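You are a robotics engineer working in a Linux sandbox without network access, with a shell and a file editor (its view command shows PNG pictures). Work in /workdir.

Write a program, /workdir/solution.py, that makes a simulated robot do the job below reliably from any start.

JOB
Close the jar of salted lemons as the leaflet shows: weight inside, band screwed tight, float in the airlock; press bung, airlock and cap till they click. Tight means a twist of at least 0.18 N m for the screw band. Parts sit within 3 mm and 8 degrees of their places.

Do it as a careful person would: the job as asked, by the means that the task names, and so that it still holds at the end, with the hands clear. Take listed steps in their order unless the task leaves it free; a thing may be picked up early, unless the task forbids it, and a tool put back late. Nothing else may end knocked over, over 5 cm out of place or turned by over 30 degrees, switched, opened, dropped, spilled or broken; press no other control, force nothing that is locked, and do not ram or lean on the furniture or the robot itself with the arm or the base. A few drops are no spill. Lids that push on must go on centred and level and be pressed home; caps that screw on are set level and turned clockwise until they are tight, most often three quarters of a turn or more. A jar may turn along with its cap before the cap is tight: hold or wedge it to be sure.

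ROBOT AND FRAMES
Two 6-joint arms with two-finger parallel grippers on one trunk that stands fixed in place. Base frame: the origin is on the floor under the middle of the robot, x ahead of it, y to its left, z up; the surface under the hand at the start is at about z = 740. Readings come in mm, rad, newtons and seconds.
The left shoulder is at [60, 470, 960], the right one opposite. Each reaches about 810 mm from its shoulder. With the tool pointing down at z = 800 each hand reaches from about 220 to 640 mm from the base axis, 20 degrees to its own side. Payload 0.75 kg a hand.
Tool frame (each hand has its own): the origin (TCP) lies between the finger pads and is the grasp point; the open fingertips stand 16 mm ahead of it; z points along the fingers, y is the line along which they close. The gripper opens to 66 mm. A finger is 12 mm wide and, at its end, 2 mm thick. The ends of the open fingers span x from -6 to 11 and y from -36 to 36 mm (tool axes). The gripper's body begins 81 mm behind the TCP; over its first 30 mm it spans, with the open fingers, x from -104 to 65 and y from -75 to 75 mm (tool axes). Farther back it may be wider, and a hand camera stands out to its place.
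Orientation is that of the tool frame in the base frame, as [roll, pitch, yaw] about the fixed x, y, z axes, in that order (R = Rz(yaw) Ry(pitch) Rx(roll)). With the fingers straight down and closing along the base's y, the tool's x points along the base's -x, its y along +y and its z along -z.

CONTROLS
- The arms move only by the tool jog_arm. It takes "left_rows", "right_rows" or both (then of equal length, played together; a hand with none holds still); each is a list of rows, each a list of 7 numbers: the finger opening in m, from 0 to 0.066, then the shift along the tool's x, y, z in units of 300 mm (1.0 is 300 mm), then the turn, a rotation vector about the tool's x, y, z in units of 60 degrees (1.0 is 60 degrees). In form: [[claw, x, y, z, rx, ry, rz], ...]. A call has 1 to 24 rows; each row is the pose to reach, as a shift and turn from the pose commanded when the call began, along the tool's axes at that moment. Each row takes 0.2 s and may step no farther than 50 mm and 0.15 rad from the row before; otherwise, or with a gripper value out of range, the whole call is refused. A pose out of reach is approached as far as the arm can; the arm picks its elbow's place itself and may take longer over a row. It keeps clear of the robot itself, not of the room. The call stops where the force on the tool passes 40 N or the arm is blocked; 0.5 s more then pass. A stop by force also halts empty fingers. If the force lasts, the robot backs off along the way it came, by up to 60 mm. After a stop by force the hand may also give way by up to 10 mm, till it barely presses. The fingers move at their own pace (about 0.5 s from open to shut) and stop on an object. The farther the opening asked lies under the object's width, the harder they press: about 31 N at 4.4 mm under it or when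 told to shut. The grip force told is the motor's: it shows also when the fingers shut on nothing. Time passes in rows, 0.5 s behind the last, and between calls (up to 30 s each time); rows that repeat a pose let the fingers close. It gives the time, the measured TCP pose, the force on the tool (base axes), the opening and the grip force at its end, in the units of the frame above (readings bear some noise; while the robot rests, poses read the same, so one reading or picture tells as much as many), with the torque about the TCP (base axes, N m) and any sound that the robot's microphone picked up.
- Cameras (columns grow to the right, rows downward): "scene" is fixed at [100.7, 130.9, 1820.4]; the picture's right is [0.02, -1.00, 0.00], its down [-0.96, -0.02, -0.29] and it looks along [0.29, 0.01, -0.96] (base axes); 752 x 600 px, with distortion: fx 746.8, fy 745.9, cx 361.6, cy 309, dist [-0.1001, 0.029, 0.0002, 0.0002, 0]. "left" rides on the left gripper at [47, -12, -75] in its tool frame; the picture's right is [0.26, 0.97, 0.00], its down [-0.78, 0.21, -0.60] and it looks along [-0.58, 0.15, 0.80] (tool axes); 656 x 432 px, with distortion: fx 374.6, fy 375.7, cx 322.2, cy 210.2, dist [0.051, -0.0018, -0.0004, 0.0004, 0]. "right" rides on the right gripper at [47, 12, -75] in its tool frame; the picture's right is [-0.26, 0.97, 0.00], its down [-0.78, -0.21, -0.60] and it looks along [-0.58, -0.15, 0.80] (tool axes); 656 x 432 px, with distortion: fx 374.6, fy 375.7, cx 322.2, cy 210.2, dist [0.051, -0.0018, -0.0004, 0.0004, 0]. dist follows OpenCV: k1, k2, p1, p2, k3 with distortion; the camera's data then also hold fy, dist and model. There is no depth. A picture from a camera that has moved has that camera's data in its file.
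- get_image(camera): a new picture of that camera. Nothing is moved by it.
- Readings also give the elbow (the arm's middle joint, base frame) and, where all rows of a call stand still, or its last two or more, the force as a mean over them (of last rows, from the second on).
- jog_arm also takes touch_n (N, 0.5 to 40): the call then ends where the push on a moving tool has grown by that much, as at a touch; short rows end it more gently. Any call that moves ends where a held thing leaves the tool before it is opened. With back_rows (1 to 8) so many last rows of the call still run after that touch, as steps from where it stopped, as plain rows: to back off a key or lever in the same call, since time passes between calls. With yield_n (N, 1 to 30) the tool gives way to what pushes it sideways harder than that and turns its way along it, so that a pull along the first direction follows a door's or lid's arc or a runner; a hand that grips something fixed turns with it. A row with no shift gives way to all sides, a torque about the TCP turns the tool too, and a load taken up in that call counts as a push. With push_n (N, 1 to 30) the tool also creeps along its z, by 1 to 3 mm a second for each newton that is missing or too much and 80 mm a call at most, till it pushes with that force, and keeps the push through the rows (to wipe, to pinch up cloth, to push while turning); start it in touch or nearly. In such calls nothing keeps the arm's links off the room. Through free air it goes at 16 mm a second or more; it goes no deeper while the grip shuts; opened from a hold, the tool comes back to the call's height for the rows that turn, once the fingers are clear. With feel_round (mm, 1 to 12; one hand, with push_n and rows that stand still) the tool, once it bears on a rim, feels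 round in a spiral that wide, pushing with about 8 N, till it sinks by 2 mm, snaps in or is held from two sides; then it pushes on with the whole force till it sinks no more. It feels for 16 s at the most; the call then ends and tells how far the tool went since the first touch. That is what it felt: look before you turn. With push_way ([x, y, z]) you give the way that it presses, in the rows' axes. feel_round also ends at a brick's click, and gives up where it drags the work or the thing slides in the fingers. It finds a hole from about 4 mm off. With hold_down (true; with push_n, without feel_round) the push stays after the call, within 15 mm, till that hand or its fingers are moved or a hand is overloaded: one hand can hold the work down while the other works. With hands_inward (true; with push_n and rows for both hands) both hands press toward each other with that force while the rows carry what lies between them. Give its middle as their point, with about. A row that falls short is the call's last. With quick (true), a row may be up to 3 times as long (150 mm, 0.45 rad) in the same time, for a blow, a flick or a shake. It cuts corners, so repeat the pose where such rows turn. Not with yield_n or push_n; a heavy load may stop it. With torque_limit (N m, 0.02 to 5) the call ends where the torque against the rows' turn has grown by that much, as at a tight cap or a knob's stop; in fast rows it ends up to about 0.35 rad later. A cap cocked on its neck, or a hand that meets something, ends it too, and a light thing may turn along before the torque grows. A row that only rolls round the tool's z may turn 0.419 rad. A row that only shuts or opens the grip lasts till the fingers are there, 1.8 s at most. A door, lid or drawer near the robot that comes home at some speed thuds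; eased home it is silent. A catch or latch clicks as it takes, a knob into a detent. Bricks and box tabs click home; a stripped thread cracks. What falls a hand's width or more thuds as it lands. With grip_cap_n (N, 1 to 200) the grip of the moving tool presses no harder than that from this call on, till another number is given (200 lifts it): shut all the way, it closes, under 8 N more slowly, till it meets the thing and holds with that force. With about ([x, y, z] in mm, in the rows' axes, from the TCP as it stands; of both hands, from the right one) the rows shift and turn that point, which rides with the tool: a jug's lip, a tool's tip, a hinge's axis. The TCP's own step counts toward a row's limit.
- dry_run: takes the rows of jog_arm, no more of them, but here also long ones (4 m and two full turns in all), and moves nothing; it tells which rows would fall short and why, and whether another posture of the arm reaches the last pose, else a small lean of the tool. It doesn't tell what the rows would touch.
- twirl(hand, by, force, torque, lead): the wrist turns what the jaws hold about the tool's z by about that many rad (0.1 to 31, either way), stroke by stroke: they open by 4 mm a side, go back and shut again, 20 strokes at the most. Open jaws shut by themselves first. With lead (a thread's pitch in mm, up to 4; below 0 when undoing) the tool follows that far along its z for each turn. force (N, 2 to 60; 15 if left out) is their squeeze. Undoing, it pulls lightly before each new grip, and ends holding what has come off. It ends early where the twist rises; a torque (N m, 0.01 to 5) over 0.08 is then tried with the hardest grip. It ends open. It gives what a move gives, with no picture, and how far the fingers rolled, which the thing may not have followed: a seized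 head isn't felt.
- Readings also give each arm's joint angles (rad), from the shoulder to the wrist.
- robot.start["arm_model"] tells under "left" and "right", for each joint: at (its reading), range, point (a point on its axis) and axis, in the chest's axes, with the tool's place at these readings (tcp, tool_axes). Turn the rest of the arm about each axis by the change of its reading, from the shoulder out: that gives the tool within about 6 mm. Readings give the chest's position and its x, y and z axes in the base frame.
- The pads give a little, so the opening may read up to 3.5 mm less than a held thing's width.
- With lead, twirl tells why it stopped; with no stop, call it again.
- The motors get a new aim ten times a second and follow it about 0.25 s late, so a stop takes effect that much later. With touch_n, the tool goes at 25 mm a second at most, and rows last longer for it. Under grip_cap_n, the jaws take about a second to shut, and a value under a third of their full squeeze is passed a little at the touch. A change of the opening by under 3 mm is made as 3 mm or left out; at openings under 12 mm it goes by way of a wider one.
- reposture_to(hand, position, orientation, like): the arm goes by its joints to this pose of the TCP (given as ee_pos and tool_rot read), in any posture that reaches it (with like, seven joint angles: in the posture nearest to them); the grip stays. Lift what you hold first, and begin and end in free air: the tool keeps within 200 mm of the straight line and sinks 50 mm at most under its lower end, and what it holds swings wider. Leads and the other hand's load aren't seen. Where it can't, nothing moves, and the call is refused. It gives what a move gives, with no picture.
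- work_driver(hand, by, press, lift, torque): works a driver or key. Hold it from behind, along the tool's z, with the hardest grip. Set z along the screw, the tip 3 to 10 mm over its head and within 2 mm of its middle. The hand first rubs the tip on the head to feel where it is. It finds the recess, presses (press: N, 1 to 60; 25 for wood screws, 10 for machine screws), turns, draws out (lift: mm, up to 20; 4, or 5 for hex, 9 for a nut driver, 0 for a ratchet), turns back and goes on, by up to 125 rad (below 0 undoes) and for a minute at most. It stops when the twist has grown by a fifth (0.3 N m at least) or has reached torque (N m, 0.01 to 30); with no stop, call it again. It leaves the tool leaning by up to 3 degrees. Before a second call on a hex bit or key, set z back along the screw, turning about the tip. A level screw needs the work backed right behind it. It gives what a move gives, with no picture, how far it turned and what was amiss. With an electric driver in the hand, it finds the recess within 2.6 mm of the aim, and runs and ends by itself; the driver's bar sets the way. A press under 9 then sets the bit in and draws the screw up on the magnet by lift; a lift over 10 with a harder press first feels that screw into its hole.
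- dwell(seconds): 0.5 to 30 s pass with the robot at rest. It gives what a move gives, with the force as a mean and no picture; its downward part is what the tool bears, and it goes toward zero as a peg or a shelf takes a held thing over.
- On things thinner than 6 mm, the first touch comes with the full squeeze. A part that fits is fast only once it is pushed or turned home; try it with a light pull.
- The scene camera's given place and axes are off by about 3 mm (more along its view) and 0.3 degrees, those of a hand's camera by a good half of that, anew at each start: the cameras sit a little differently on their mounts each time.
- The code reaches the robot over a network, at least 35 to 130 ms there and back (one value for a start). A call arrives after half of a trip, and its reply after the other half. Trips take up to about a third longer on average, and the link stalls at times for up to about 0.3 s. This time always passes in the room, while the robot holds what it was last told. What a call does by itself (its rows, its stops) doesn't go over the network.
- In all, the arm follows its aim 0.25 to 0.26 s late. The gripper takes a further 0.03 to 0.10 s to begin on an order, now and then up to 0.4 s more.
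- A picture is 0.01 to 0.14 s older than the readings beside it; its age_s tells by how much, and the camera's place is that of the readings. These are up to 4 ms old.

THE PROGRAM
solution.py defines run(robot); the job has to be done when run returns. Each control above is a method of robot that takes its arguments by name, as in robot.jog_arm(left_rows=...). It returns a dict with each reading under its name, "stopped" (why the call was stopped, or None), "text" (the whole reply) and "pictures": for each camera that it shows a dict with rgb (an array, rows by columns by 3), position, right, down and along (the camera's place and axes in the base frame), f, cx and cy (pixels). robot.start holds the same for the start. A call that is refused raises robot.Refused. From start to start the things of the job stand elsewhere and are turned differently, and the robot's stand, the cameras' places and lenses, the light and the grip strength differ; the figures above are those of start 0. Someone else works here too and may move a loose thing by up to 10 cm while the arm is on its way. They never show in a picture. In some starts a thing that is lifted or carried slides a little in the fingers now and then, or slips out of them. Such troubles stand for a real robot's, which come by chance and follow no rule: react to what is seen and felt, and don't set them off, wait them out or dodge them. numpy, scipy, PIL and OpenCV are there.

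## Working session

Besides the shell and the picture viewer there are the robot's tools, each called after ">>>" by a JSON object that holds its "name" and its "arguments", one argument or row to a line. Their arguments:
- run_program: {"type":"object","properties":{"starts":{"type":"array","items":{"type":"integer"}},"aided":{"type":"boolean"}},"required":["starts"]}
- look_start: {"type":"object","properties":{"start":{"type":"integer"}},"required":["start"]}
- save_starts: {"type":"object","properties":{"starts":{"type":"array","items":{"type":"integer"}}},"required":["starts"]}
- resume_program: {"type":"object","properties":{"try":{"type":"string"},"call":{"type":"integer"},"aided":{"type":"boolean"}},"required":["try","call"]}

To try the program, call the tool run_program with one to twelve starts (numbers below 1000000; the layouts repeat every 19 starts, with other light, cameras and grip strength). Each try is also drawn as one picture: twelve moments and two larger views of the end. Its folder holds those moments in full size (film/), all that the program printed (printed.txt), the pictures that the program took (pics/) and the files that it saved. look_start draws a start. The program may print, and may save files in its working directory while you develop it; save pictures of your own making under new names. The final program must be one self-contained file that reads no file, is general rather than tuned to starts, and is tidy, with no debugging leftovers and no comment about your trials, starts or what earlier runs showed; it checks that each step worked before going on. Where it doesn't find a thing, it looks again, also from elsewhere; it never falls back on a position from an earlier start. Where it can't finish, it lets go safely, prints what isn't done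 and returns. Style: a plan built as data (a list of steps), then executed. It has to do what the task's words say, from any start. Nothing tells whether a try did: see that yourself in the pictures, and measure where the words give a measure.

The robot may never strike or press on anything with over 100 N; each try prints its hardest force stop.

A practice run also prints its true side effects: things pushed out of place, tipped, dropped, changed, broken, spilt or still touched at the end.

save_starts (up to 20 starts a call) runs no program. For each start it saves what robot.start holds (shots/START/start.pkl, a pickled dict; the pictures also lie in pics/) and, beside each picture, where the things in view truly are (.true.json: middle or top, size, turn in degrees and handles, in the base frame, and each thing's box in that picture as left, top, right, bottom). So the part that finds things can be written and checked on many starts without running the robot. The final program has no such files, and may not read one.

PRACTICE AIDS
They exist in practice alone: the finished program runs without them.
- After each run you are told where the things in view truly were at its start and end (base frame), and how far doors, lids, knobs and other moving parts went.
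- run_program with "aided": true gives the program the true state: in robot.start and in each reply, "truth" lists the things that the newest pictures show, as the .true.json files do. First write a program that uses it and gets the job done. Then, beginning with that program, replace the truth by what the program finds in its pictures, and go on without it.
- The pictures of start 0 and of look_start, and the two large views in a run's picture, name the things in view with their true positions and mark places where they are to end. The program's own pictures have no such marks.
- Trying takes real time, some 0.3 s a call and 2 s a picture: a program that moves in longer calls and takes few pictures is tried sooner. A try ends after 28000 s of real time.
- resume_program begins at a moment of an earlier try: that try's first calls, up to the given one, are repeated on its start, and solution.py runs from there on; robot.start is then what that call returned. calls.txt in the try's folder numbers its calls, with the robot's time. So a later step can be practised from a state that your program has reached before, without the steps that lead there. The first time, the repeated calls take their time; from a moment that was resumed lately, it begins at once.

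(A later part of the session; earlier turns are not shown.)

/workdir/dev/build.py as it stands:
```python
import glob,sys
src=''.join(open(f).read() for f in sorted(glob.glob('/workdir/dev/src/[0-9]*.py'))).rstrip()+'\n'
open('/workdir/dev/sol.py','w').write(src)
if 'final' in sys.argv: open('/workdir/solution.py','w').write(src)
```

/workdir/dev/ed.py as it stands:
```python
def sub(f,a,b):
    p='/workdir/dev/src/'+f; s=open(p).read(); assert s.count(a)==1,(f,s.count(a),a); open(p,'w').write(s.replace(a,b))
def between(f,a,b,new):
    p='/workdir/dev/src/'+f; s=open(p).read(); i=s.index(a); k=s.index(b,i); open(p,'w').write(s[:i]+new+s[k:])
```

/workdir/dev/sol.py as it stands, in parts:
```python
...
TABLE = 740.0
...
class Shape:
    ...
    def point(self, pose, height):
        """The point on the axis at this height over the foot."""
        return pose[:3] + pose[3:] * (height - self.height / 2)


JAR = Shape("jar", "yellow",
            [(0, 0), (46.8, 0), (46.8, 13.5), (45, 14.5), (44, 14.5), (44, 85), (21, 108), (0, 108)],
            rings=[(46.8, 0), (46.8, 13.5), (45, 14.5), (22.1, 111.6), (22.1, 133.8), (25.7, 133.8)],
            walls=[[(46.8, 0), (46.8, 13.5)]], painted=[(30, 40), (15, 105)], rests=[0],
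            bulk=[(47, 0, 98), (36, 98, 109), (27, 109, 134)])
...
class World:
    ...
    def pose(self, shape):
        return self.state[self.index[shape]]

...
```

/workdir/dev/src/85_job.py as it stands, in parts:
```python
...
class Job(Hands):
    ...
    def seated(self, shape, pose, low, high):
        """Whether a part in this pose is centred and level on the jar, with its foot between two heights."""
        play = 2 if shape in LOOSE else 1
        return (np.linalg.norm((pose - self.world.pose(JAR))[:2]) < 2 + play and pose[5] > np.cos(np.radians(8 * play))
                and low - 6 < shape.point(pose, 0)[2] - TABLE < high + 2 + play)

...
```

>>> {"name": "run_program", "arguments": {
  "starts": [1121,1126,1127,1128,1129,1131,1132,1133,1134,1135,1136,1137],
  "aided": true
}}

```text
start 1121: the program ran to its end; ended at 579 s after 471 calls; force stops 0; side effects: none; picture: runs/077_start1121/film.png
truly, at the start (base frame, mm): lemon jar middle [362.0, 116.0, 807.0], turned 114.0 degrees; brown weight middle [334.0, 221.0, 751.0], turned -61.0 degrees; white jar lid middle [593.0, -178.0, 750.0], turned -172.0 degrees; orange float middle [489.0, -132.0, 756.0], turned -92.0 degrees; screw band middle [405.0, -97.0, 749.0], turned -29.0 degrees; red bung middle [519.0, 441.0, 750.0], turned -35.0 degrees; airlock cup middle [471.0, 446.0, 756.0], turned 145.0 degrees; green airlock cap middle [318.0, -52.0, 746.0], turned -94.0 degrees; airlock drainer middle [480.0, 330.0, 754.0], turned -90.0 degrees; leaflet middle [633.0, 134.0, 873.0], turned -91.0 degrees; salt mill middle [690.0, 420.0, 830.0], turned -90.0 degrees
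truly, at the end (base frame, mm): lemon jar middle [361.0, 116.0, 807.0], turned 106.0 degrees; brown weight middle [361.0, 117.0, 855.0], turned -168.0 degrees; white jar lid middle [361.0, 116.0, 879.0], turned -126.0 degrees; orange float middle [359.0, 115.0, 926.0], turned -9.0 degrees; screw band middle [361.0, 116.0, 872.0], turned -117.0 degrees; red bung middle [361.0, 116.0, 890.0], turned -89.0 degrees; airlock cup middle [361.0, 116.0, 915.0], turned -150.0 degrees; green airlock cap middle [361.0, 116.0, 943.0], turned -84.0 degrees; green pizza box lid flap middle [280.0, -645.0, 741.0], turned to 0.0 degrees (shut 90.0, open 0.0); airlock drainer middle [480.0, 330.0, 754.0], turned -90.0 degrees; green pizza box lid middle [280.0, -742.0, 741.0], turned to 0.0 degrees (shut 90.0, open 0.0); green pizza box right lid wing middle [372.0, -739.0, 741.0], turned to 0.0 degrees (shut 90.0, open 0.0)
truly, parts that move: green pizza box lid flap turns from 90 (shut) to 0 (open) degrees: 0 at the start, 0 to 0 on the way, 0 at the end; green pizza box lid turns from 90 (shut) to 0 (open) degrees: 0 at the start, 0 to 0 on the way, 0 at the end; green pizza box right lid wing turns from 90 (shut) to 0 (open) degrees: 0 at the start, 0 to 0 on the way, 0 at the end

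start 1126: the program ran to its end; ended at 671 s after 513 calls; force stops 0; side effects: none; picture: runs/077_start1126/film.png
truly, at the start (base frame, mm): lemon jar middle [455.0, -79.0, 807.0], turned -143.0 degrees; brown weight middle [399.0, 206.0, 751.0], turned 169.0 degrees; white jar lid middle [333.0, -139.0, 750.0], turned -177.0 degrees; orange float middle [359.0, -20.0, 756.0], turned 178.0 degrees; screw band middle [353.0, 68.0, 749.0], turned 179.0 degrees; red bung middle [410.0, 285.0, 750.0], turned 131.0 degrees; airlock cup middle [447.0, 93.0, 756.0], turned -26.0 degrees; green airlock cap middle [488.0, -242.0, 746.0], turned 48.0 degrees; airlock drainer middle [480.0, 230.0, 754.0], turned -90.0 degrees; leaflet middle [638.0, -20.0, 873.0], turned -89.0 degrees
truly, at the end (base frame, mm): lemon jar middle [455.0, -80.0, 807.0], turned -144.0 degrees; white jar lid middle [455.0, -81.0, 879.0], turned -79.0 degrees; screw band middle [455.0, -80.0, 872.0], turned -121.0 degrees; red bung middle [455.0, -81.0, 890.0], turned 82.0 degrees; airlock cup middle [455.0, -81.0, 915.0], turned 137.0 degrees; green airlock cap middle [455.0, -81.0, 943.0], turned 58.0 degrees; airlock drainer middle [480.0, 230.0, 754.0], turned -90.0 degrees; green pizza box lid flap middle [280.0, -745.0, 741.0], turned to 0.0 degrees (shut 90.0, open 0.0)
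truly, parts that move: green pizza box lid flap turns from 90 (shut) to 0 (open) degrees: 0 at the start, 0 to 0 on the way, 0 at the end
#26 place the weight: the weight isn't where it was

start 1127: the program ran to its end; ended at 605 s after 475 calls; force stops 0; side effects: none; picture: runs/077_start1127/film.png
truly, at the start (base frame, mm): lemon jar middle [438.0, 112.0, 807.0], turned 75.0 degrees; brown weight middle [444.0, 12.0, 751.0], turned 5.0 degrees; white jar lid middle [364.0, -46.0, 750.0], turned 175.0 degrees; orange float middle [516.0, 20.0, 756.0], turned 94.0 degrees; screw band middle [637.0, -230.0, 749.0], turned 110.0 degrees; red bung middle [513.0, 405.0, 750.0], turned 170.0 degrees; airlock cup middle [440.0, -97.0, 756.0], turned 76.0 degrees; green airlock cap middle [478.0, -92.0, 746.0], turned 119.0 degrees; airlock drainer middle [530.0, 280.0, 754.0], turned -90.0 degrees; leaflet middle [711.0, 60.0, 873.0], turned -90.0 degrees
truly, at the end (base frame, mm): lemon jar middle [439.0, 112.0, 807.0], turned 75.0 degrees; white jar lid middle [439.0, 112.0, 879.0], turned 115.0 degrees; orange float middle [440.0, 113.0, 926.0], turned 70.0 degrees; screw band middle [439.0, 112.0, 872.0], turned 2.0 degrees; red bung middle [439.0, 112.0, 890.0], turned 140.0 degrees; airlock cup middle [439.0, 112.0, 915.0], turned 70.0 degrees; green airlock cap middle [439.0, 112.0, 943.0], turned 129.0 degrees; green pizza box lid flap middle [330.0, -695.0, 741.0], turned to 0.0 degrees (shut 90.0, open 0.0); airlock drainer middle [530.0, 280.0, 754.0], turned -90.0 degrees
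truly, parts that move: green pizza box lid flap turns from 90 (shut) to 0 (open) degrees: 0 at the start, 0 to 0 on the way, 0 at the end

start 1128: the program ran to its end; ended at 738 s after 575 calls; force stops 0; side effects: none; picture: runs/077_start1128/film.png
truly, at the start (base frame, mm): lemon jar middle [514.0, -44.0, 807.0], turned -9.0 degrees; brown weight middle [355.0, 21.0, 751.0], turned -103.0 degrees; white jar lid middle [402.0, -78.0, 750.0], turned 89.0 degrees; orange float middle [536.0, 149.0, 756.0], turned 87.0 degrees; screw band middle [379.0, -238.0, 749.0], turned 136.0 degrees; red bung middle [457.0, 102.0, 750.0], turned -24.0 degrees; airlock cup middle [572.0, 209.0, 756.0], turned 160.0 degrees; green airlock cap middle [518.0, -144.0, 746.0], turned -72.0 degrees; airlock drainer middle [539.0, 250.0, 754.0], turned -122.0 degrees; leaflet middle [711.0, 60.0, 873.0], turned -90.0 degrees
truly, at the end (base frame, mm): lemon jar middle [513.0, -54.0, 807.0], turned -22.0 degrees; white jar lid middle [512.0, -53.0, 879.0], turned 162.0 degrees; orange float middle [510.0, -52.0, 926.0], turned 23.0 degrees; screw band middle [513.0, -54.0, 872.0], turned 139.0 degrees; red bung middle [512.0, -53.0, 889.0], turned -31.0 degrees; airlock cup middle [512.0, -53.0, 915.0], turned -13.0 degrees; green airlock cap middle [512.0, -53.0, 943.0], turned -92.0 degrees; green pizza box lid flap middle [330.0, -695.0, 741.0], turned to 0.0 degrees (shut 90.0, open 0.0); airlock drainer middle [539.0, 250.0, 754.0], turned -122.0 degrees
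truly, parts that move: green pizza box lid flap turns from 90 (shut) to 0 (open) degrees: 0 at the start, 0 to 0 on the way, 0 at the end

start 1129: the program ran to its end; ended at 765 s after 557 calls; force stops 0; side effects: none; picture: runs/077_start1129/film.png
truly, at the start (base frame, mm): lemon jar middle [473.0, 2.0, 807.0], turned -85.0 degrees; brown weight middle [354.0, 99.0, 751.0], turned 88.0 degrees; white jar lid middle [321.0, -127.0, 750.0], turned 66.0 degrees; orange float middle [427.0, -204.0, 756.0], turned -42.0 degrees; screw band middle [353.0, -22.0, 749.0], turned 135.0 degrees; red bung middle [324.0, 171.0, 750.0], turned 114.0 degrees; airlock cup middle [430.0, 105.0, 756.0], turned -141.0 degrees; green airlock cap middle [508.0, -324.0, 746.0], turned 23.0 degrees; airlock drainer middle [480.0, 230.0, 754.0], turned -90.0 degrees; leaflet middle [650.0, 46.0, 873.0], turned -88.0 degrees; salt mill middle [690.0, 320.0, 830.0], turned -90.0 degrees
truly, at the end (base frame, mm): lemon jar middle [470.0, 3.0, 807.0], turned -88.0 degrees; white jar lid middle [471.0, 3.0, 879.0], turned 179.0 degrees; screw band middle [470.0, 3.0, 872.0], turned -117.0 degrees; red bung middle [471.0, 3.0, 889.0], turned 165.0 degrees; airlock cup middle [471.0, 3.0, 915.0], turned 140.0 degrees; green airlock cap middle [471.0, 3.0, 943.0], turned 132.0 degrees; airlock drainer middle [480.0, 230.0, 754.0], turned -90.0 degrees; green pizza box lid flap middle [280.0, -745.0, 741.0], turned to 0.0 degrees (shut 90.0, open 0.0)
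truly, parts that move: green pizza box lid flap turns from 90 (shut) to 0 (open) degrees: 0 at the start, 0 to 0 on the way, 0 at the end

start 1131: the program ran to its end; ended at 722 s after 572 calls; force stops 0; side effects: none; picture: runs/077_start1131/film.png
truly, at the start (base frame, mm): lemon jar middle [527.0, 100.0, 807.0], turned -32.0 degrees; brown weight middle [363.0, 184.0, 751.0], turned 16.0 degrees; white jar lid middle [455.0, -185.0, 750.0], turned 92.0 degrees; orange float middle [564.0, -107.0, 756.0], turned 157.0 degrees; screw band middle [484.0, -48.0, 749.0], turned -166.0 degrees; red bung middle [397.0, 122.0, 750.0], turned 170.0 degrees; airlock cup middle [314.0, 152.0, 756.0], turned -104.0 degrees; green airlock cap middle [567.0, -218.0, 746.0], turned -31.0 degrees; airlock drainer middle [530.0, 280.0, 754.0], turned -90.0 degrees; leaflet middle [711.0, 60.0, 873.0], turned -90.0 degrees
truly, at the end (base frame, mm): lemon jar middle [525.0, 101.0, 807.0], turned -40.0 degrees; white jar lid middle [525.0, 102.0, 879.0], turned 93.0 degrees; orange float middle [523.0, 103.0, 926.0], turned -174.0 degrees; screw band middle [525.0, 101.0, 872.0], turned -64.0 degrees; red bung middle [525.0, 102.0, 890.0], turned 141.0 degrees; airlock cup middle [525.0, 102.0, 915.0], turned -138.0 degrees; green airlock cap middle [525.0, 102.0, 943.0], turned 9.0 degrees; green pizza box lid flap middle [330.0, -695.0, 741.0], turned to 0.0 degrees (shut 90.0, open 0.0); airlock drainer middle [530.0, 280.0, 754.0], turned -90.0 degrees
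truly, parts that move: green pizza box lid flap turns from 90 (shut) to 0 (open) degrees: 0 at the start, 0 to 0 on the way, 0 at the end

start 1132: the program ran to its end; ended at 602 s after 476 calls; force stops 0; side effects: none; picture: runs/077_start1132/film.png
truly, at the start (base frame, mm): lemon jar middle [382.0, 23.0, 807.0], turned -13.0 degrees; brown weight middle [422.0, 133.0, 751.0], turned 141.0 degrees; white jar lid middle [440.0, -108.0, 750.0], turned -113.0 degrees; orange float middle [330.0, 185.0, 756.0], turned -87.0 degrees; screw band middle [514.0, -255.0, 749.0], turned -79.0 degrees; red bung middle [393.0, 271.0, 750.0], turned -102.0 degrees; airlock cup middle [577.0, 307.0, 756.0], turned -85.0 degrees; green airlock cap middle [502.0, -16.0, 746.0], turned -87.0 degrees; leaflet middle [649.0, 47.0, 873.0], turned -89.0 degrees; airlock drainer middle [480.0, 280.0, 754.0], turned -90.0 degrees
truly, at the end (base frame, mm): lemon jar middle [382.0, 23.0, 807.0], turned -14.0 degrees; white jar lid middle [382.0, 24.0, 879.0], turned 166.0 degrees; screw band middle [382.0, 23.0, 872.0], turned 176.0 degrees; red bung middle [382.0, 24.0, 890.0], turned -132.0 degrees; airlock cup middle [382.0, 24.0, 915.0], turned 170.0 degrees; green airlock cap middle [382.0, 24.0, 943.0], turned -105.0 degrees; airlock drainer middle [480.0, 280.0, 754.0], turned -90.0 degrees; green pizza box lid flap middle [280.0, -695.0, 741.0], turned to 0.0 degrees (shut 90.0, open 0.0)
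truly, parts that move: green pizza box lid flap turns from 90 (shut) to 0 (open) degrees: 0 at the start, 0 to 0 on the way, 0 at the end

start 1133: the program ran to its end; ended at 576 s after 455 calls; force stops 0; side effects: none; picture: runs/077_start1133/film.png
truly, at the start (base frame, mm): lemon jar middle [429.0, 139.0, 807.0], turned 95.0 degrees; brown weight middle [289.0, 265.0, 751.0], turned -70.0 degrees; white jar lid middle [482.0, -199.0, 750.0], turned -149.0 degrees; orange float middle [335.0, 3.0, 756.0], turned -73.0 degrees; screw band middle [373.0, -197.0, 749.0], turned -29.0 degrees; red bung middle [337.0, 128.0, 750.0], turned -15.0 degrees; airlock cup middle [486.0, 390.0, 756.0], turned 79.0 degrees; green airlock cap middle [407.0, -74.0, 746.0], turned 109.0 degrees; leaflet middle [600.0, 78.0, 873.0], turned -91.0 degrees; airlock drainer middle [442.0, 342.0, 754.0], turned -80.0 degrees
truly, at the end (base frame, mm): lemon jar middle [428.0, 139.0, 807.0], turned 88.0 degrees; brown weight middle [428.0, 139.0, 855.0], turned -66.0 degrees; white jar lid middle [428.0, 139.0, 879.0], turned -43.0 degrees; orange float middle [426.0, 140.0, 926.0], turned -51.0 degrees; screw band middle [428.0, 139.0, 872.0], turned -88.0 degrees; red bung middle [428.0, 139.0, 890.0], turned -112.0 degrees; airlock cup middle [428.0, 139.0, 915.0], turned 34.0 degrees; green airlock cap middle [428.0, 139.0, 943.0], turned 125.0 degrees; airlock drainer middle [442.0, 342.0, 754.0], turned -80.0 degrees; green pizza box lid flap middle [230.0, -645.0, 741.0], turned to 0.0 degrees (shut 90.0, open 0.0); pot of basil middle [595.0, -450.0, 865.0], turned -70.0 degrees; green pizza box right lid wing middle [322.0, -739.0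, 741.0], turned to 0.0 degrees (shut 90.0, open 0.0); green pizza box lid middle [230.0, -742.0, 741.0], turned to 0.0 degrees (shut 90.0, open 0.0); salt mill middle [640.0, 420.0, 830.0], turned -90.0 degrees
truly, parts that move: green pizza box lid flap turns from 90 (shut) to 0 (open) degrees: 0 at the start, 0 to 0 on the way, 0 at the end; green pizza box right lid wing turns from 90 (shut) to 0 (open) degrees: 0 at the start, 0 to 0 on the way, 0 at the end; green pizza box lid turns from 90 (shut) to 0 (open) degrees: 0 at the start, 0 to 0 on the way, 0 at the end; green pizza box left lid wing turns from 90 (shut) to 0 (open) degrees: 0 at the start, 0 to 0 on the way, 0 at the end

start 1134: the program ran to its end; ended at 599 s after 437 calls; force stops 0; side effects: none; picture: runs/077_start1134/film.png
truly, at the start (base frame, mm): lemon jar middle [347.0, -138.0, 807.0], turned 97.0 degrees; brown weight middle [357.0, 158.0, 751.0], turned -62.0 degrees; white jar lid middle [452.0, -181.0, 750.0], turned -22.0 degrees; orange float middle [370.0, -40.0, 756.0], turned 70.0 degrees; screw band middle [290.0, -257.0, 749.0], turned 173.0 degrees; red bung middle [304.0, 13.0, 750.0], turned 150.0 degrees; airlock cup middle [408.0, 53.0, 756.0], turned -99.0 degrees; green airlock cap middle [473.0, -264.0, 746.0], turned 143.0 degrees; pot of basil middle [595.0, -500.0, 865.0], turned -70.0 degrees; leaflet middle [600.0, 79.0, 873.0], turned -91.0 degrees; airlock drainer middle [430.0, 280.0, 754.0], turned -90.0 degrees; green pizza box lid flap middle [230.0, -695.0, 741.0], turned to 0.0 degrees (shut 90.0, open 0.0)
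truly, at the end (base frame, mm): lemon jar middle [347.0, -140.0, 807.0], turned 86.0 degrees; brown weight middle [349.0, -140.0, 855.0], turned 158.0 degrees; white jar lid middle [347.0, -140.0, 879.0], turned 17.0 degrees; orange float middle [345.0, -141.0, 926.0], turned 170.0 degrees; screw band middle [347.0, -140.0, 872.0], turned 2.0 degrees; red bung middle [347.0, -140.0, 890.0], turned 142.0 degrees; airlock cup middle [347.0, -140.0, 915.0], turned 127.0 degrees; green airlock cap middle [347.0, -140.0, 943.0], turned 174.0 degrees; airlock drainer middle [430.0, 280.0, 754.0], turned -90.0 degrees; green pizza box lid flap middle [230.0, -695.0, 741.0], turned to 0.0 degrees (shut 90.0, open 0.0); pot of basil middle [595.0, -500.0, 865.0], turned -70.0 degrees; salt mill middle [640.0, 370.0, 830.0], turned -90.0 degrees
truly, parts that move: green pizza box lid flap turns from 90 (shut) to 0 (open) degrees: 0 at the start, 0 to 0 on the way, 0 at the end

start 1135: the program ran to its end; ended at 584 s after 465 calls; force stops 0; side effects: none; picture: runs/077_start1135/film.png
truly, at the start (base frame, mm): lemon jar middle [440.0, 91.0, 807.0], turned 85.0 degrees; brown weight middle [560.0, 386.0, 751.0], turned 68.0 degrees; white jar lid middle [388.0, -209.0, 750.0], turned -179.0 degrees; orange float middle [448.0, -139.0, 756.0], turned 133.0 degrees; screw band middle [322.0, 53.0, 749.0], turned 4.0 degrees; red bung middle [313.0, 134.0, 750.0], turned 173.0 degrees; airlock cup middle [440.0, 263.0, 756.0], turned -100.0 degrees; green airlock cap middle [323.0, -31.0, 746.0], turned 53.0 degrees; airlock drainer middle [422.0, 349.0, 754.0], turned -100.0 degrees; leaflet middle [620.0, 122.0, 873.0], turned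 -90.0 degrees; salt mill middle [640.0, 420.0, 830.0], turned -90.0 degrees
truly, at the end (base frame, mm): lemon jar middle [441.0, 90.0, 807.0], turned 84.0 degrees; brown weight middle [442.0, 90.0, 855.0], turned -23.0 degrees; white jar lid middle [441.0, 90.0, 879.0], turned -69.0 degrees; orange float middle [439.0, 88.0, 926.0], turned 113.0 degrees; screw band middle [441.0, 90.0, 872.0], turned -35.0 degrees; red bung middle [441.0, 90.0, 890.0], turned 176.0 degrees; airlock cup middle [441.0, 90.0, 915.0], turned -131.0 degrees; green airlock cap middle [441.0, 90.0, 943.0], turned 73.0 degrees; airlock drainer middle [422.0, 349.0, 754.0], turned -100.0 degrees; green pizza box lid flap middle [230.0, -645.0, 741.0], turned to 0.0 degrees (shut 90.0, open 0.0); pot of basil middle [595.0, -450.0, 865.0], turned -70.0 degrees; green pizza box lid middle [230.0, -742.0, 741.0], turned to 0.0 degrees (shut 90.0, open 0.0); green pizza box right lid wing middle [322.0, -739.0, 741.0], turned to 0.0 degrees (shut 90.0, open 0.0); salt mill middle [640.0, 420.0, 830.0], turned -90.0 degrees
truly, parts that move: green pizza box lid flap turns from 90 (shut) to 0 (open) degrees: 0 at the start, 0 to 0 on the way, 0 at the end; green pizza box lid turns from 90 (shut) to 0 (open) degrees: 0 at the start, 0 to 0 on the way, 0 at the end; green pizza box right lid wing turns from 90 (shut) to 0 (open) degrees: 0 at the start, 0 to 0 on the way, 0 at the end

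start 1136: the program ran to its end; ended at 588 s after 438 calls; force stops 0; side effects: none; picture: runs/077_start1136/film.png
truly, at the start (base frame, mm): lemon jar middle [299.0, -50.0, 807.0], turned -23.0 degrees; brown weight middle [259.0, 83.0, 751.0], turned 142.0 degrees; white jar lid middle [267.0, -190.0, 750.0], turned 10.0 degrees; orange float middle [418.0, 11.0, 756.0], turned 153.0 degrees; screw band middle [302.0, -353.0, 749.0], turned -161.0 degrees; red bung middle [344.0, 234.0, 750.0], turned 7.0 degrees; airlock cup middle [371.0, 159.0, 756.0], turned 151.0 degrees; green airlock cap middle [257.0, -275.0, 746.0], turned -1.0 degrees; leaflet middle [599.0, -54.0, 873.0], turned -85.0 degrees; airlock drainer middle [430.0, 187.0, 754.0], turned -91.0 degrees; salt mill middle [640.0, 270.0, 830.0], turned -90.0 degrees
truly, at the end (base frame, mm): lemon jar middle [299.0, -50.0, 807.0], turned -24.0 degrees; brown weight middle [299.0, -49.0, 855.0], turned -160.0 degrees; white jar lid middle [299.0, -49.0, 879.0], turned 28.0 degrees; orange float middle [298.0, -49.0, 926.0], turned 143.0 degrees; screw band middle [299.0, -50.0, 872.0], turned 38.0 degrees; red bung middle [299.0, -49.0, 890.0], turned 6.0 degrees; airlock cup middle [299.0, -49.0, 915.0], turned 49.0 degrees; green airlock cap middle [299.0, -49.0, 943.0], turned 18.0 degrees; airlock drainer middle [430.0, 187.0, 754.0], turned -91.0 degrees; pot of basil middle [595.0, -600.0, 865.0], turned -70.0 degrees

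start 1137: the program ran to its end; ended at 574 s after 455 calls; force stops 0; side effects: none; picture: runs/077_start1137/film.png
truly, at the start (base frame, mm): lemon jar middle [410.0, 60.0, 807.0], turned -90.0 degrees; brown weight middle [285.0, 270.0, 751.0], turned 34.0 degrees; white jar lid middle [393.0, -54.0, 750.0], turned 171.0 degrees; orange float middle [330.0, 69.0, 756.0], turned -176.0 degrees; screw band middle [383.0, -136.0, 749.0], turned 176.0 degrees; red bung middle [473.0, 142.0, 750.0], turned -12.0 degrees; airlock cup middle [388.0, 189.0, 756.0], turned -9.0 degrees; green airlock cap middle [342.0, -254.0, 746.0], turned 48.0 degrees; airlock drainer middle [430.0, 280.0, 754.0], turned -90.0 degrees; leaflet middle [610.0, -5.0, 873.0], turned -90.0 degrees
truly, at the end (base frame, mm): lemon jar middle [409.0, 60.0, 807.0], turned -91.0 degrees; white jar lid middle [409.0, 60.0, 879.0], turned 91.0 degrees; orange float middle [407.0, 61.0, 926.0], turned 123.0 degrees; screw band middle [409.0, 60.0, 872.0], turned 87.0 degrees; red bung middle [409.0, 60.0, 890.0], turned 22.0 degrees; airlock cup middle [409.0, 60.0, 915.0], turned -172.0 degrees; green airlock cap middle [409.0, 60.0, 943.0], turned 168.0 degrees; airlock drainer middle [430.0, 280.0, 754.0], turned -90.0 degrees; green pizza box lid flap middle [230.0, -695.0, 741.0], turned to 0.0 degrees (shut 90.0, open 0.0); pot of basil middle [595.0, -500.0, 865.0], turned -70.0 degrees; salt mill middle [640.0, 370.0, 830.0], turned -90.0 degrees
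truly, parts that move: green pizza box lid flap turns from 90 (shut) to 0 (open) degrees: 0 at the start, 0 to 0 on the way, 0 at the end
```

```bash
cd /workdir && grep -h "SEAT float" runs/077*/trace.txt | cut -c1-90; sh dev/sum.sh 077 | cut -c1-420
```

```text
#418 SEAT float height 167.4 aside 0.9 tilt 0.7 [359.0, 115.0, 926.0]
#446 SEAT float height 169.2 aside 1.4 tilt 1.4 [456.0, -79.0, 926.0]
#407 SEAT float height 167.6 aside 3.0 tilt 0.8 [440.0, 113.0, 926.0]
#505 SEAT float height 167.2 aside 2.6 tilt 6.0 [511.0, -53.0, 926.0]
#487 SEAT float height 166.3 aside 1.5 tilt 1.2 [470.0, 2.0, 926.0]
#483 SEAT float height 166.4 aside 1.1 tilt 0.4 [523.0, 103.0, 926.0]
#414 SEAT float height 167.7 aside 2.5 tilt 0.3 [381.0, 25.0, 926.0]
#399 SEAT float height 168.4 aside 2.2 tilt 1.5 [426.0, 140.0, 926.0]
#380 SEAT float height 169.2 aside 2.6 tilt 0.8 [346.0, -141.0, 926.0]
#399 SEAT float height 166.4 aside 1.9 tilt 1.5 [440.0, 89.0, 926.0]
#382 SEAT float height 169.0 aside 1.0 tilt 0.9 [298.0, -49.0, 926.0]
#397 SEAT float height 169.0 aside 2.3 tilt 0.6 [408.0, 61.0, 926.0]
077_start1121 | weight l-8 L-1 S105.6/1.3/1.5 | lid r-32 L2 S128.5/0.9/0.3 | band l-33 L4 L0 L1 S127.8/0.3/0.3 T5.7/.11 T3.9/.66(9.72,yaw107.0) T0.0/.68(9.74,yaw106.0) S121.7/0.5/0.3 | bung l7 L1 L1 p8 S139.2/0.6/0.6 p14 snap p16 S138.3/0.2/0.5 SEEK | airlock l-81 L0 L0 p12 snap p14 S142.9/0.9/0.5 | float r48 L0 S167.4/0.9/0.7 | cap l16 L-1 S196.9/0.9/0.7 p4 snap p6 S194.7/0.3/0.9
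077_start1126 !#26the weight isn't where it was! SEEK | weight r-40 L-1 S105.3/0.4/0.5 | lid r-8 L2 S129.9/1.4/0.6 | band r-14 L1 L1 S128.7/0.9/0.2 T4.7/.16 T4.8/.21(9.66,yaw-143.0) T0.0/.54(9.71,yaw-143.0) T0.0/.50(9.91,yaw-144.0) S122.7/0.1/0.8 | bung l40 L-3 L0 p8 S140.3/0.8/0.2 p14 snap p16 S138.6/1.1/0.8 | airlock l-90 L0 L-1 p14 snap p16 S143.4/0.4/0.2 | float r16 L0 S169.2/1.4/1.4 | cap r15 L1 S196.8/0.9/0.5 p
077_start1127 | weight l-32 L-4 S106.4/1.8/0.7 | lid l-17 L0 S129.1/0.4/0.6 | band r-40 L-1 L1 S128.2/0.3/0.1 T5.7/.11 T3.7/.40(9.55,yaw75.0) T0.0/.57(9.58,yaw75.0) S122.9/0.4/0.2 | bung l7 L1 L0 p8 S140.2/0.3/0.2 p16 snap p18 S139.3/0.1/0.3 | airlock l-60 L-1 L0 p10 snap p12 S143.3/0.4/1.1 | float r55 L-2 S167.6/3.0/0.8 | cap l40 L-3 S196.4/0.9/1.8 p4 snap p6 S194.9/0.3/0.6
077_start1128 | weight r-24 L1 S105.5/1.3/0.2 | lid r-24 L1 S129.2/0.2/0.5 | band r-24 L0 L1 S129.0/0.5/0.4 T1.0/.16 T1.8/.17 T1.9/.14 T1.8/.20 T1.9/.18(8.61,yaw-18.0) T1.3/.53(9.99,yaw-20.0) T0.2/.63(10.24,yaw-22.0) S122.4/0.7/0.6 | bung r40 L4 L-2 L0 p8 S139.9/0.8/0.3 p14 snap p16 S139.1/0.4/0.8 RELAY | airlock r-71 L-3 L1 p12 snap p14 S143.5/0.2/0.4 | float l52 L-4 S167.2/2.6/6.0 | cap r31 L-2 S197.6/0.9/0.7 p10 s
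077_start1129 | weight l-23 L0 S105.5/0.3/0.3 | lid r-23 L2 S127.3/0.5/0.4 | band l-25 L4 L-2 L1 S128.7/0.6/0.4 T1.7/.16 T1.8/.15 T1.7/.17 T1.8/.16 T1.7/.13(8.99,yaw-84.0) T0.5/.45(9.56,yaw-85.0) T0.0/.53(9.62,yaw-88.0) S122.5/0.9/0.2 | bung l24 L3 L-2 L0 p8 S140.0/0.5/0.2 p14 snap p16 S138.7/0.4/0.2 | airlock l-90 L-1 L1 p12 snap p14 S143.3/0.3/0.3 | float r34 L-2 ASTRAY163.4/5.7/2.1 S166.3/1.5/1.2 | cap r31 L-4 S19
077_start1131 | weight l-23 L0 S106.4/2.2/0.2 | lid r48 L2 S129.3/0.7/0.3 | band l-33 L-2 L0 S127.6/0.2/0.3 T1.9/.13 T2.0/.15 T1.9/.11 T2.0/.14 T1.5/.47(9.73,yaw-38.0) T0.0/.49(9.78,yaw-40.0) S122.2/0.4/0.5 | bung l23 L1 L0 p8 S139.4/1.1/0.3 p16 snap p18 S138.3/0.6/0.5 | airlock l-70 L6 L-5 L0 p10 snap p12 S143.4/0.8/0.7 RELAY | float l29 L-4 S166.4/1.1/0.4 RELAY | cap l24 L1 S193.5/0.0/0.7 p2 snap p4 S193.4/0.6/0.7
077_start1132 | weight l-8 L0 S107.1/1.4/0.8 | lid r-16 L1 S129.3/0.3/0.4 | band r-15 L6 L4 L1 L1 S128.8/0.6/0.4 T5.2/.12 T4.5/.43(9.85,yaw-14.0) T0.0/.58(9.89,yaw-14.0) S122.8/0.1/0.1 | bung l7 L1 L0 p8 S140.0/0.1/0.4 p14 snap p16 S138.7/0.5/0.3 | airlock l-90 L6 L-4 L-1 p10 snap p12 S143.3/0.5/0.7 | float l17 L2 S167.7/2.5/0.3 | cap r23 L-2 S197.5/0.6/0.2 p6 snap p8 S195.3/0.5/1.1
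077_start1133 | weight l-8 L-1 S106.9/0.5/1.5 | lid r-40 L1 S129.3/0.3/0.2 | band r-42 L2 L1 L1 S128.3/0.2/0.6 T5.7/.16 T3.9/.51(9.73,yaw88.0) T0.0/.65(9.76,yaw88.0) S122.9/0.5/0.5 | bung l24 L1 L0 p8 S139.8/0.6/0.3 p14 snap p16 S138.7/0.7/0.6 | airlock l-60 L0 L1 p12 snap p14 S143.7/0.2/0.6 | float l21 L0 S168.4/2.2/1.5 | cap l23 L-1 S195.6/0.7/0.9 p4 snap p6 S194.0/0.6/0.9
077_start1134 | weight l-40 L-2 S106.4/1.6/0.7 | lid r-8 L1 S130.7/0.8/0.5 | band r0 L0 L1 S128.7/0.2/0.8 T5.8/.18 T3.9/.58(9.83,yaw86.0) T0.0/.51(9.87,yaw86.0) S122.5/0.1/1.0 | bung r16 L-3 L0 p8 S139.8/0.7/0.1 p16 snap p18 S138.7/0.4/0.8 | airlock r-60 L1 L1 p10 snap p12 S143.6/0.4/0.7 | float r17 L0 S169.2/2.6/0.8 | cap r7 L-2 S197.1/0.2/0.8 p6 snap p8 S195.6/0.3/1.2
077_start1135 | weight l-24 L-2 S106.9/0.9/0.2 | lid r-40 L2 S127.1/0.5/0.4 | band l-8 L1 L0 S128.2/0.1/0.4 T5.7/.12 T3.7/.46(9.54,yaw85.0) T0.0/.50(9.58,yaw84.0) S122.2/0.1/0.2 | bung l7 L-3 L-1 p8 S139.0/1.3/0.4 p16 snap p18 S138.1/1.2/0.1 | airlock l-80 L1 L0 p12 snap p14 S143.3/1.1/0.3 | float r55 L-5 S166.4/1.9/1.5 | cap l16 L-1 S195.9/1.0/1.1 p6 snap p8 S195.1/0.4/0.7
077_start1136 | weight l-15 L1 S106.9/0.7/1.1 | lid r-8 L2 S129.5/0.4/1.0 | band r-8 L0 L1 S128.7/0.2/0.7 T5.8/.12 T3.9/.55(9.73,yaw-24.0) T0.0/.79(9.75,yaw-24.0) S122.6/0.5/0.7 | bung l16 L-3 L0 p8 S140.2/0.3/0.6 p16 snap p18 S138.8/0.8/0.8 | airlock l-90 L0 L-1 p12 snap p14 S143.6/0.8/0.7 | float r17 L-2 S169.0/1.0/0.9 | cap r-1 L-2 S196.8/0.3/1.1 p6 snap p8 S195.4/0.5/1.1
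077_start1137 | weight l-8 L-2 S105.8/1.0/0.7 | lid r-24 L2 S129.6/0.7/0.2 | band r-23 L-1 L1 S128.4/0.3/0.7 T5.8/.08 T3.7/.38(9.56,yaw-90.0) T0.0/.52(9.60,yaw-91.0) S122.6/0.5/0.1 | bung l16 L-3 L1 p8 S140.0/0.2/0.3 p16 snap p18 S140.2/0.9/1.9 | airlock l-90 L6 L6 L1 L1 p12 snap p14 S142.9/0.3/0.2 | float l33 L0 S169.0/2.3/0.6 | cap r31 L-1 S196.6/0.1/1.2 p4 snap p6 S194.3/0.5/0.8
```

```bash
cd /workdir/dev && python - <<'E'
from ed import *
sub('85_job.py','''        return (np.linalg.norm((pose - self.world.pose(JAR))[:2]) < 2 + play and pose[5] > np.cos(np.radians(8 * play))
                and low - 6 < shape.point(pose, 0)[2] - TABLE < high + 2 + play)''','''        return (np.linalg.norm((pose - self.world.pose(JAR))[:2]) < 3 * play and pose[5] > np.cos(np.radians(8 * play))
                and low - 6 * play < shape.point(pose, 0)[2] - TABLE < high + 2 + play)''')
E
python build.py
```

```text
(no output)
```

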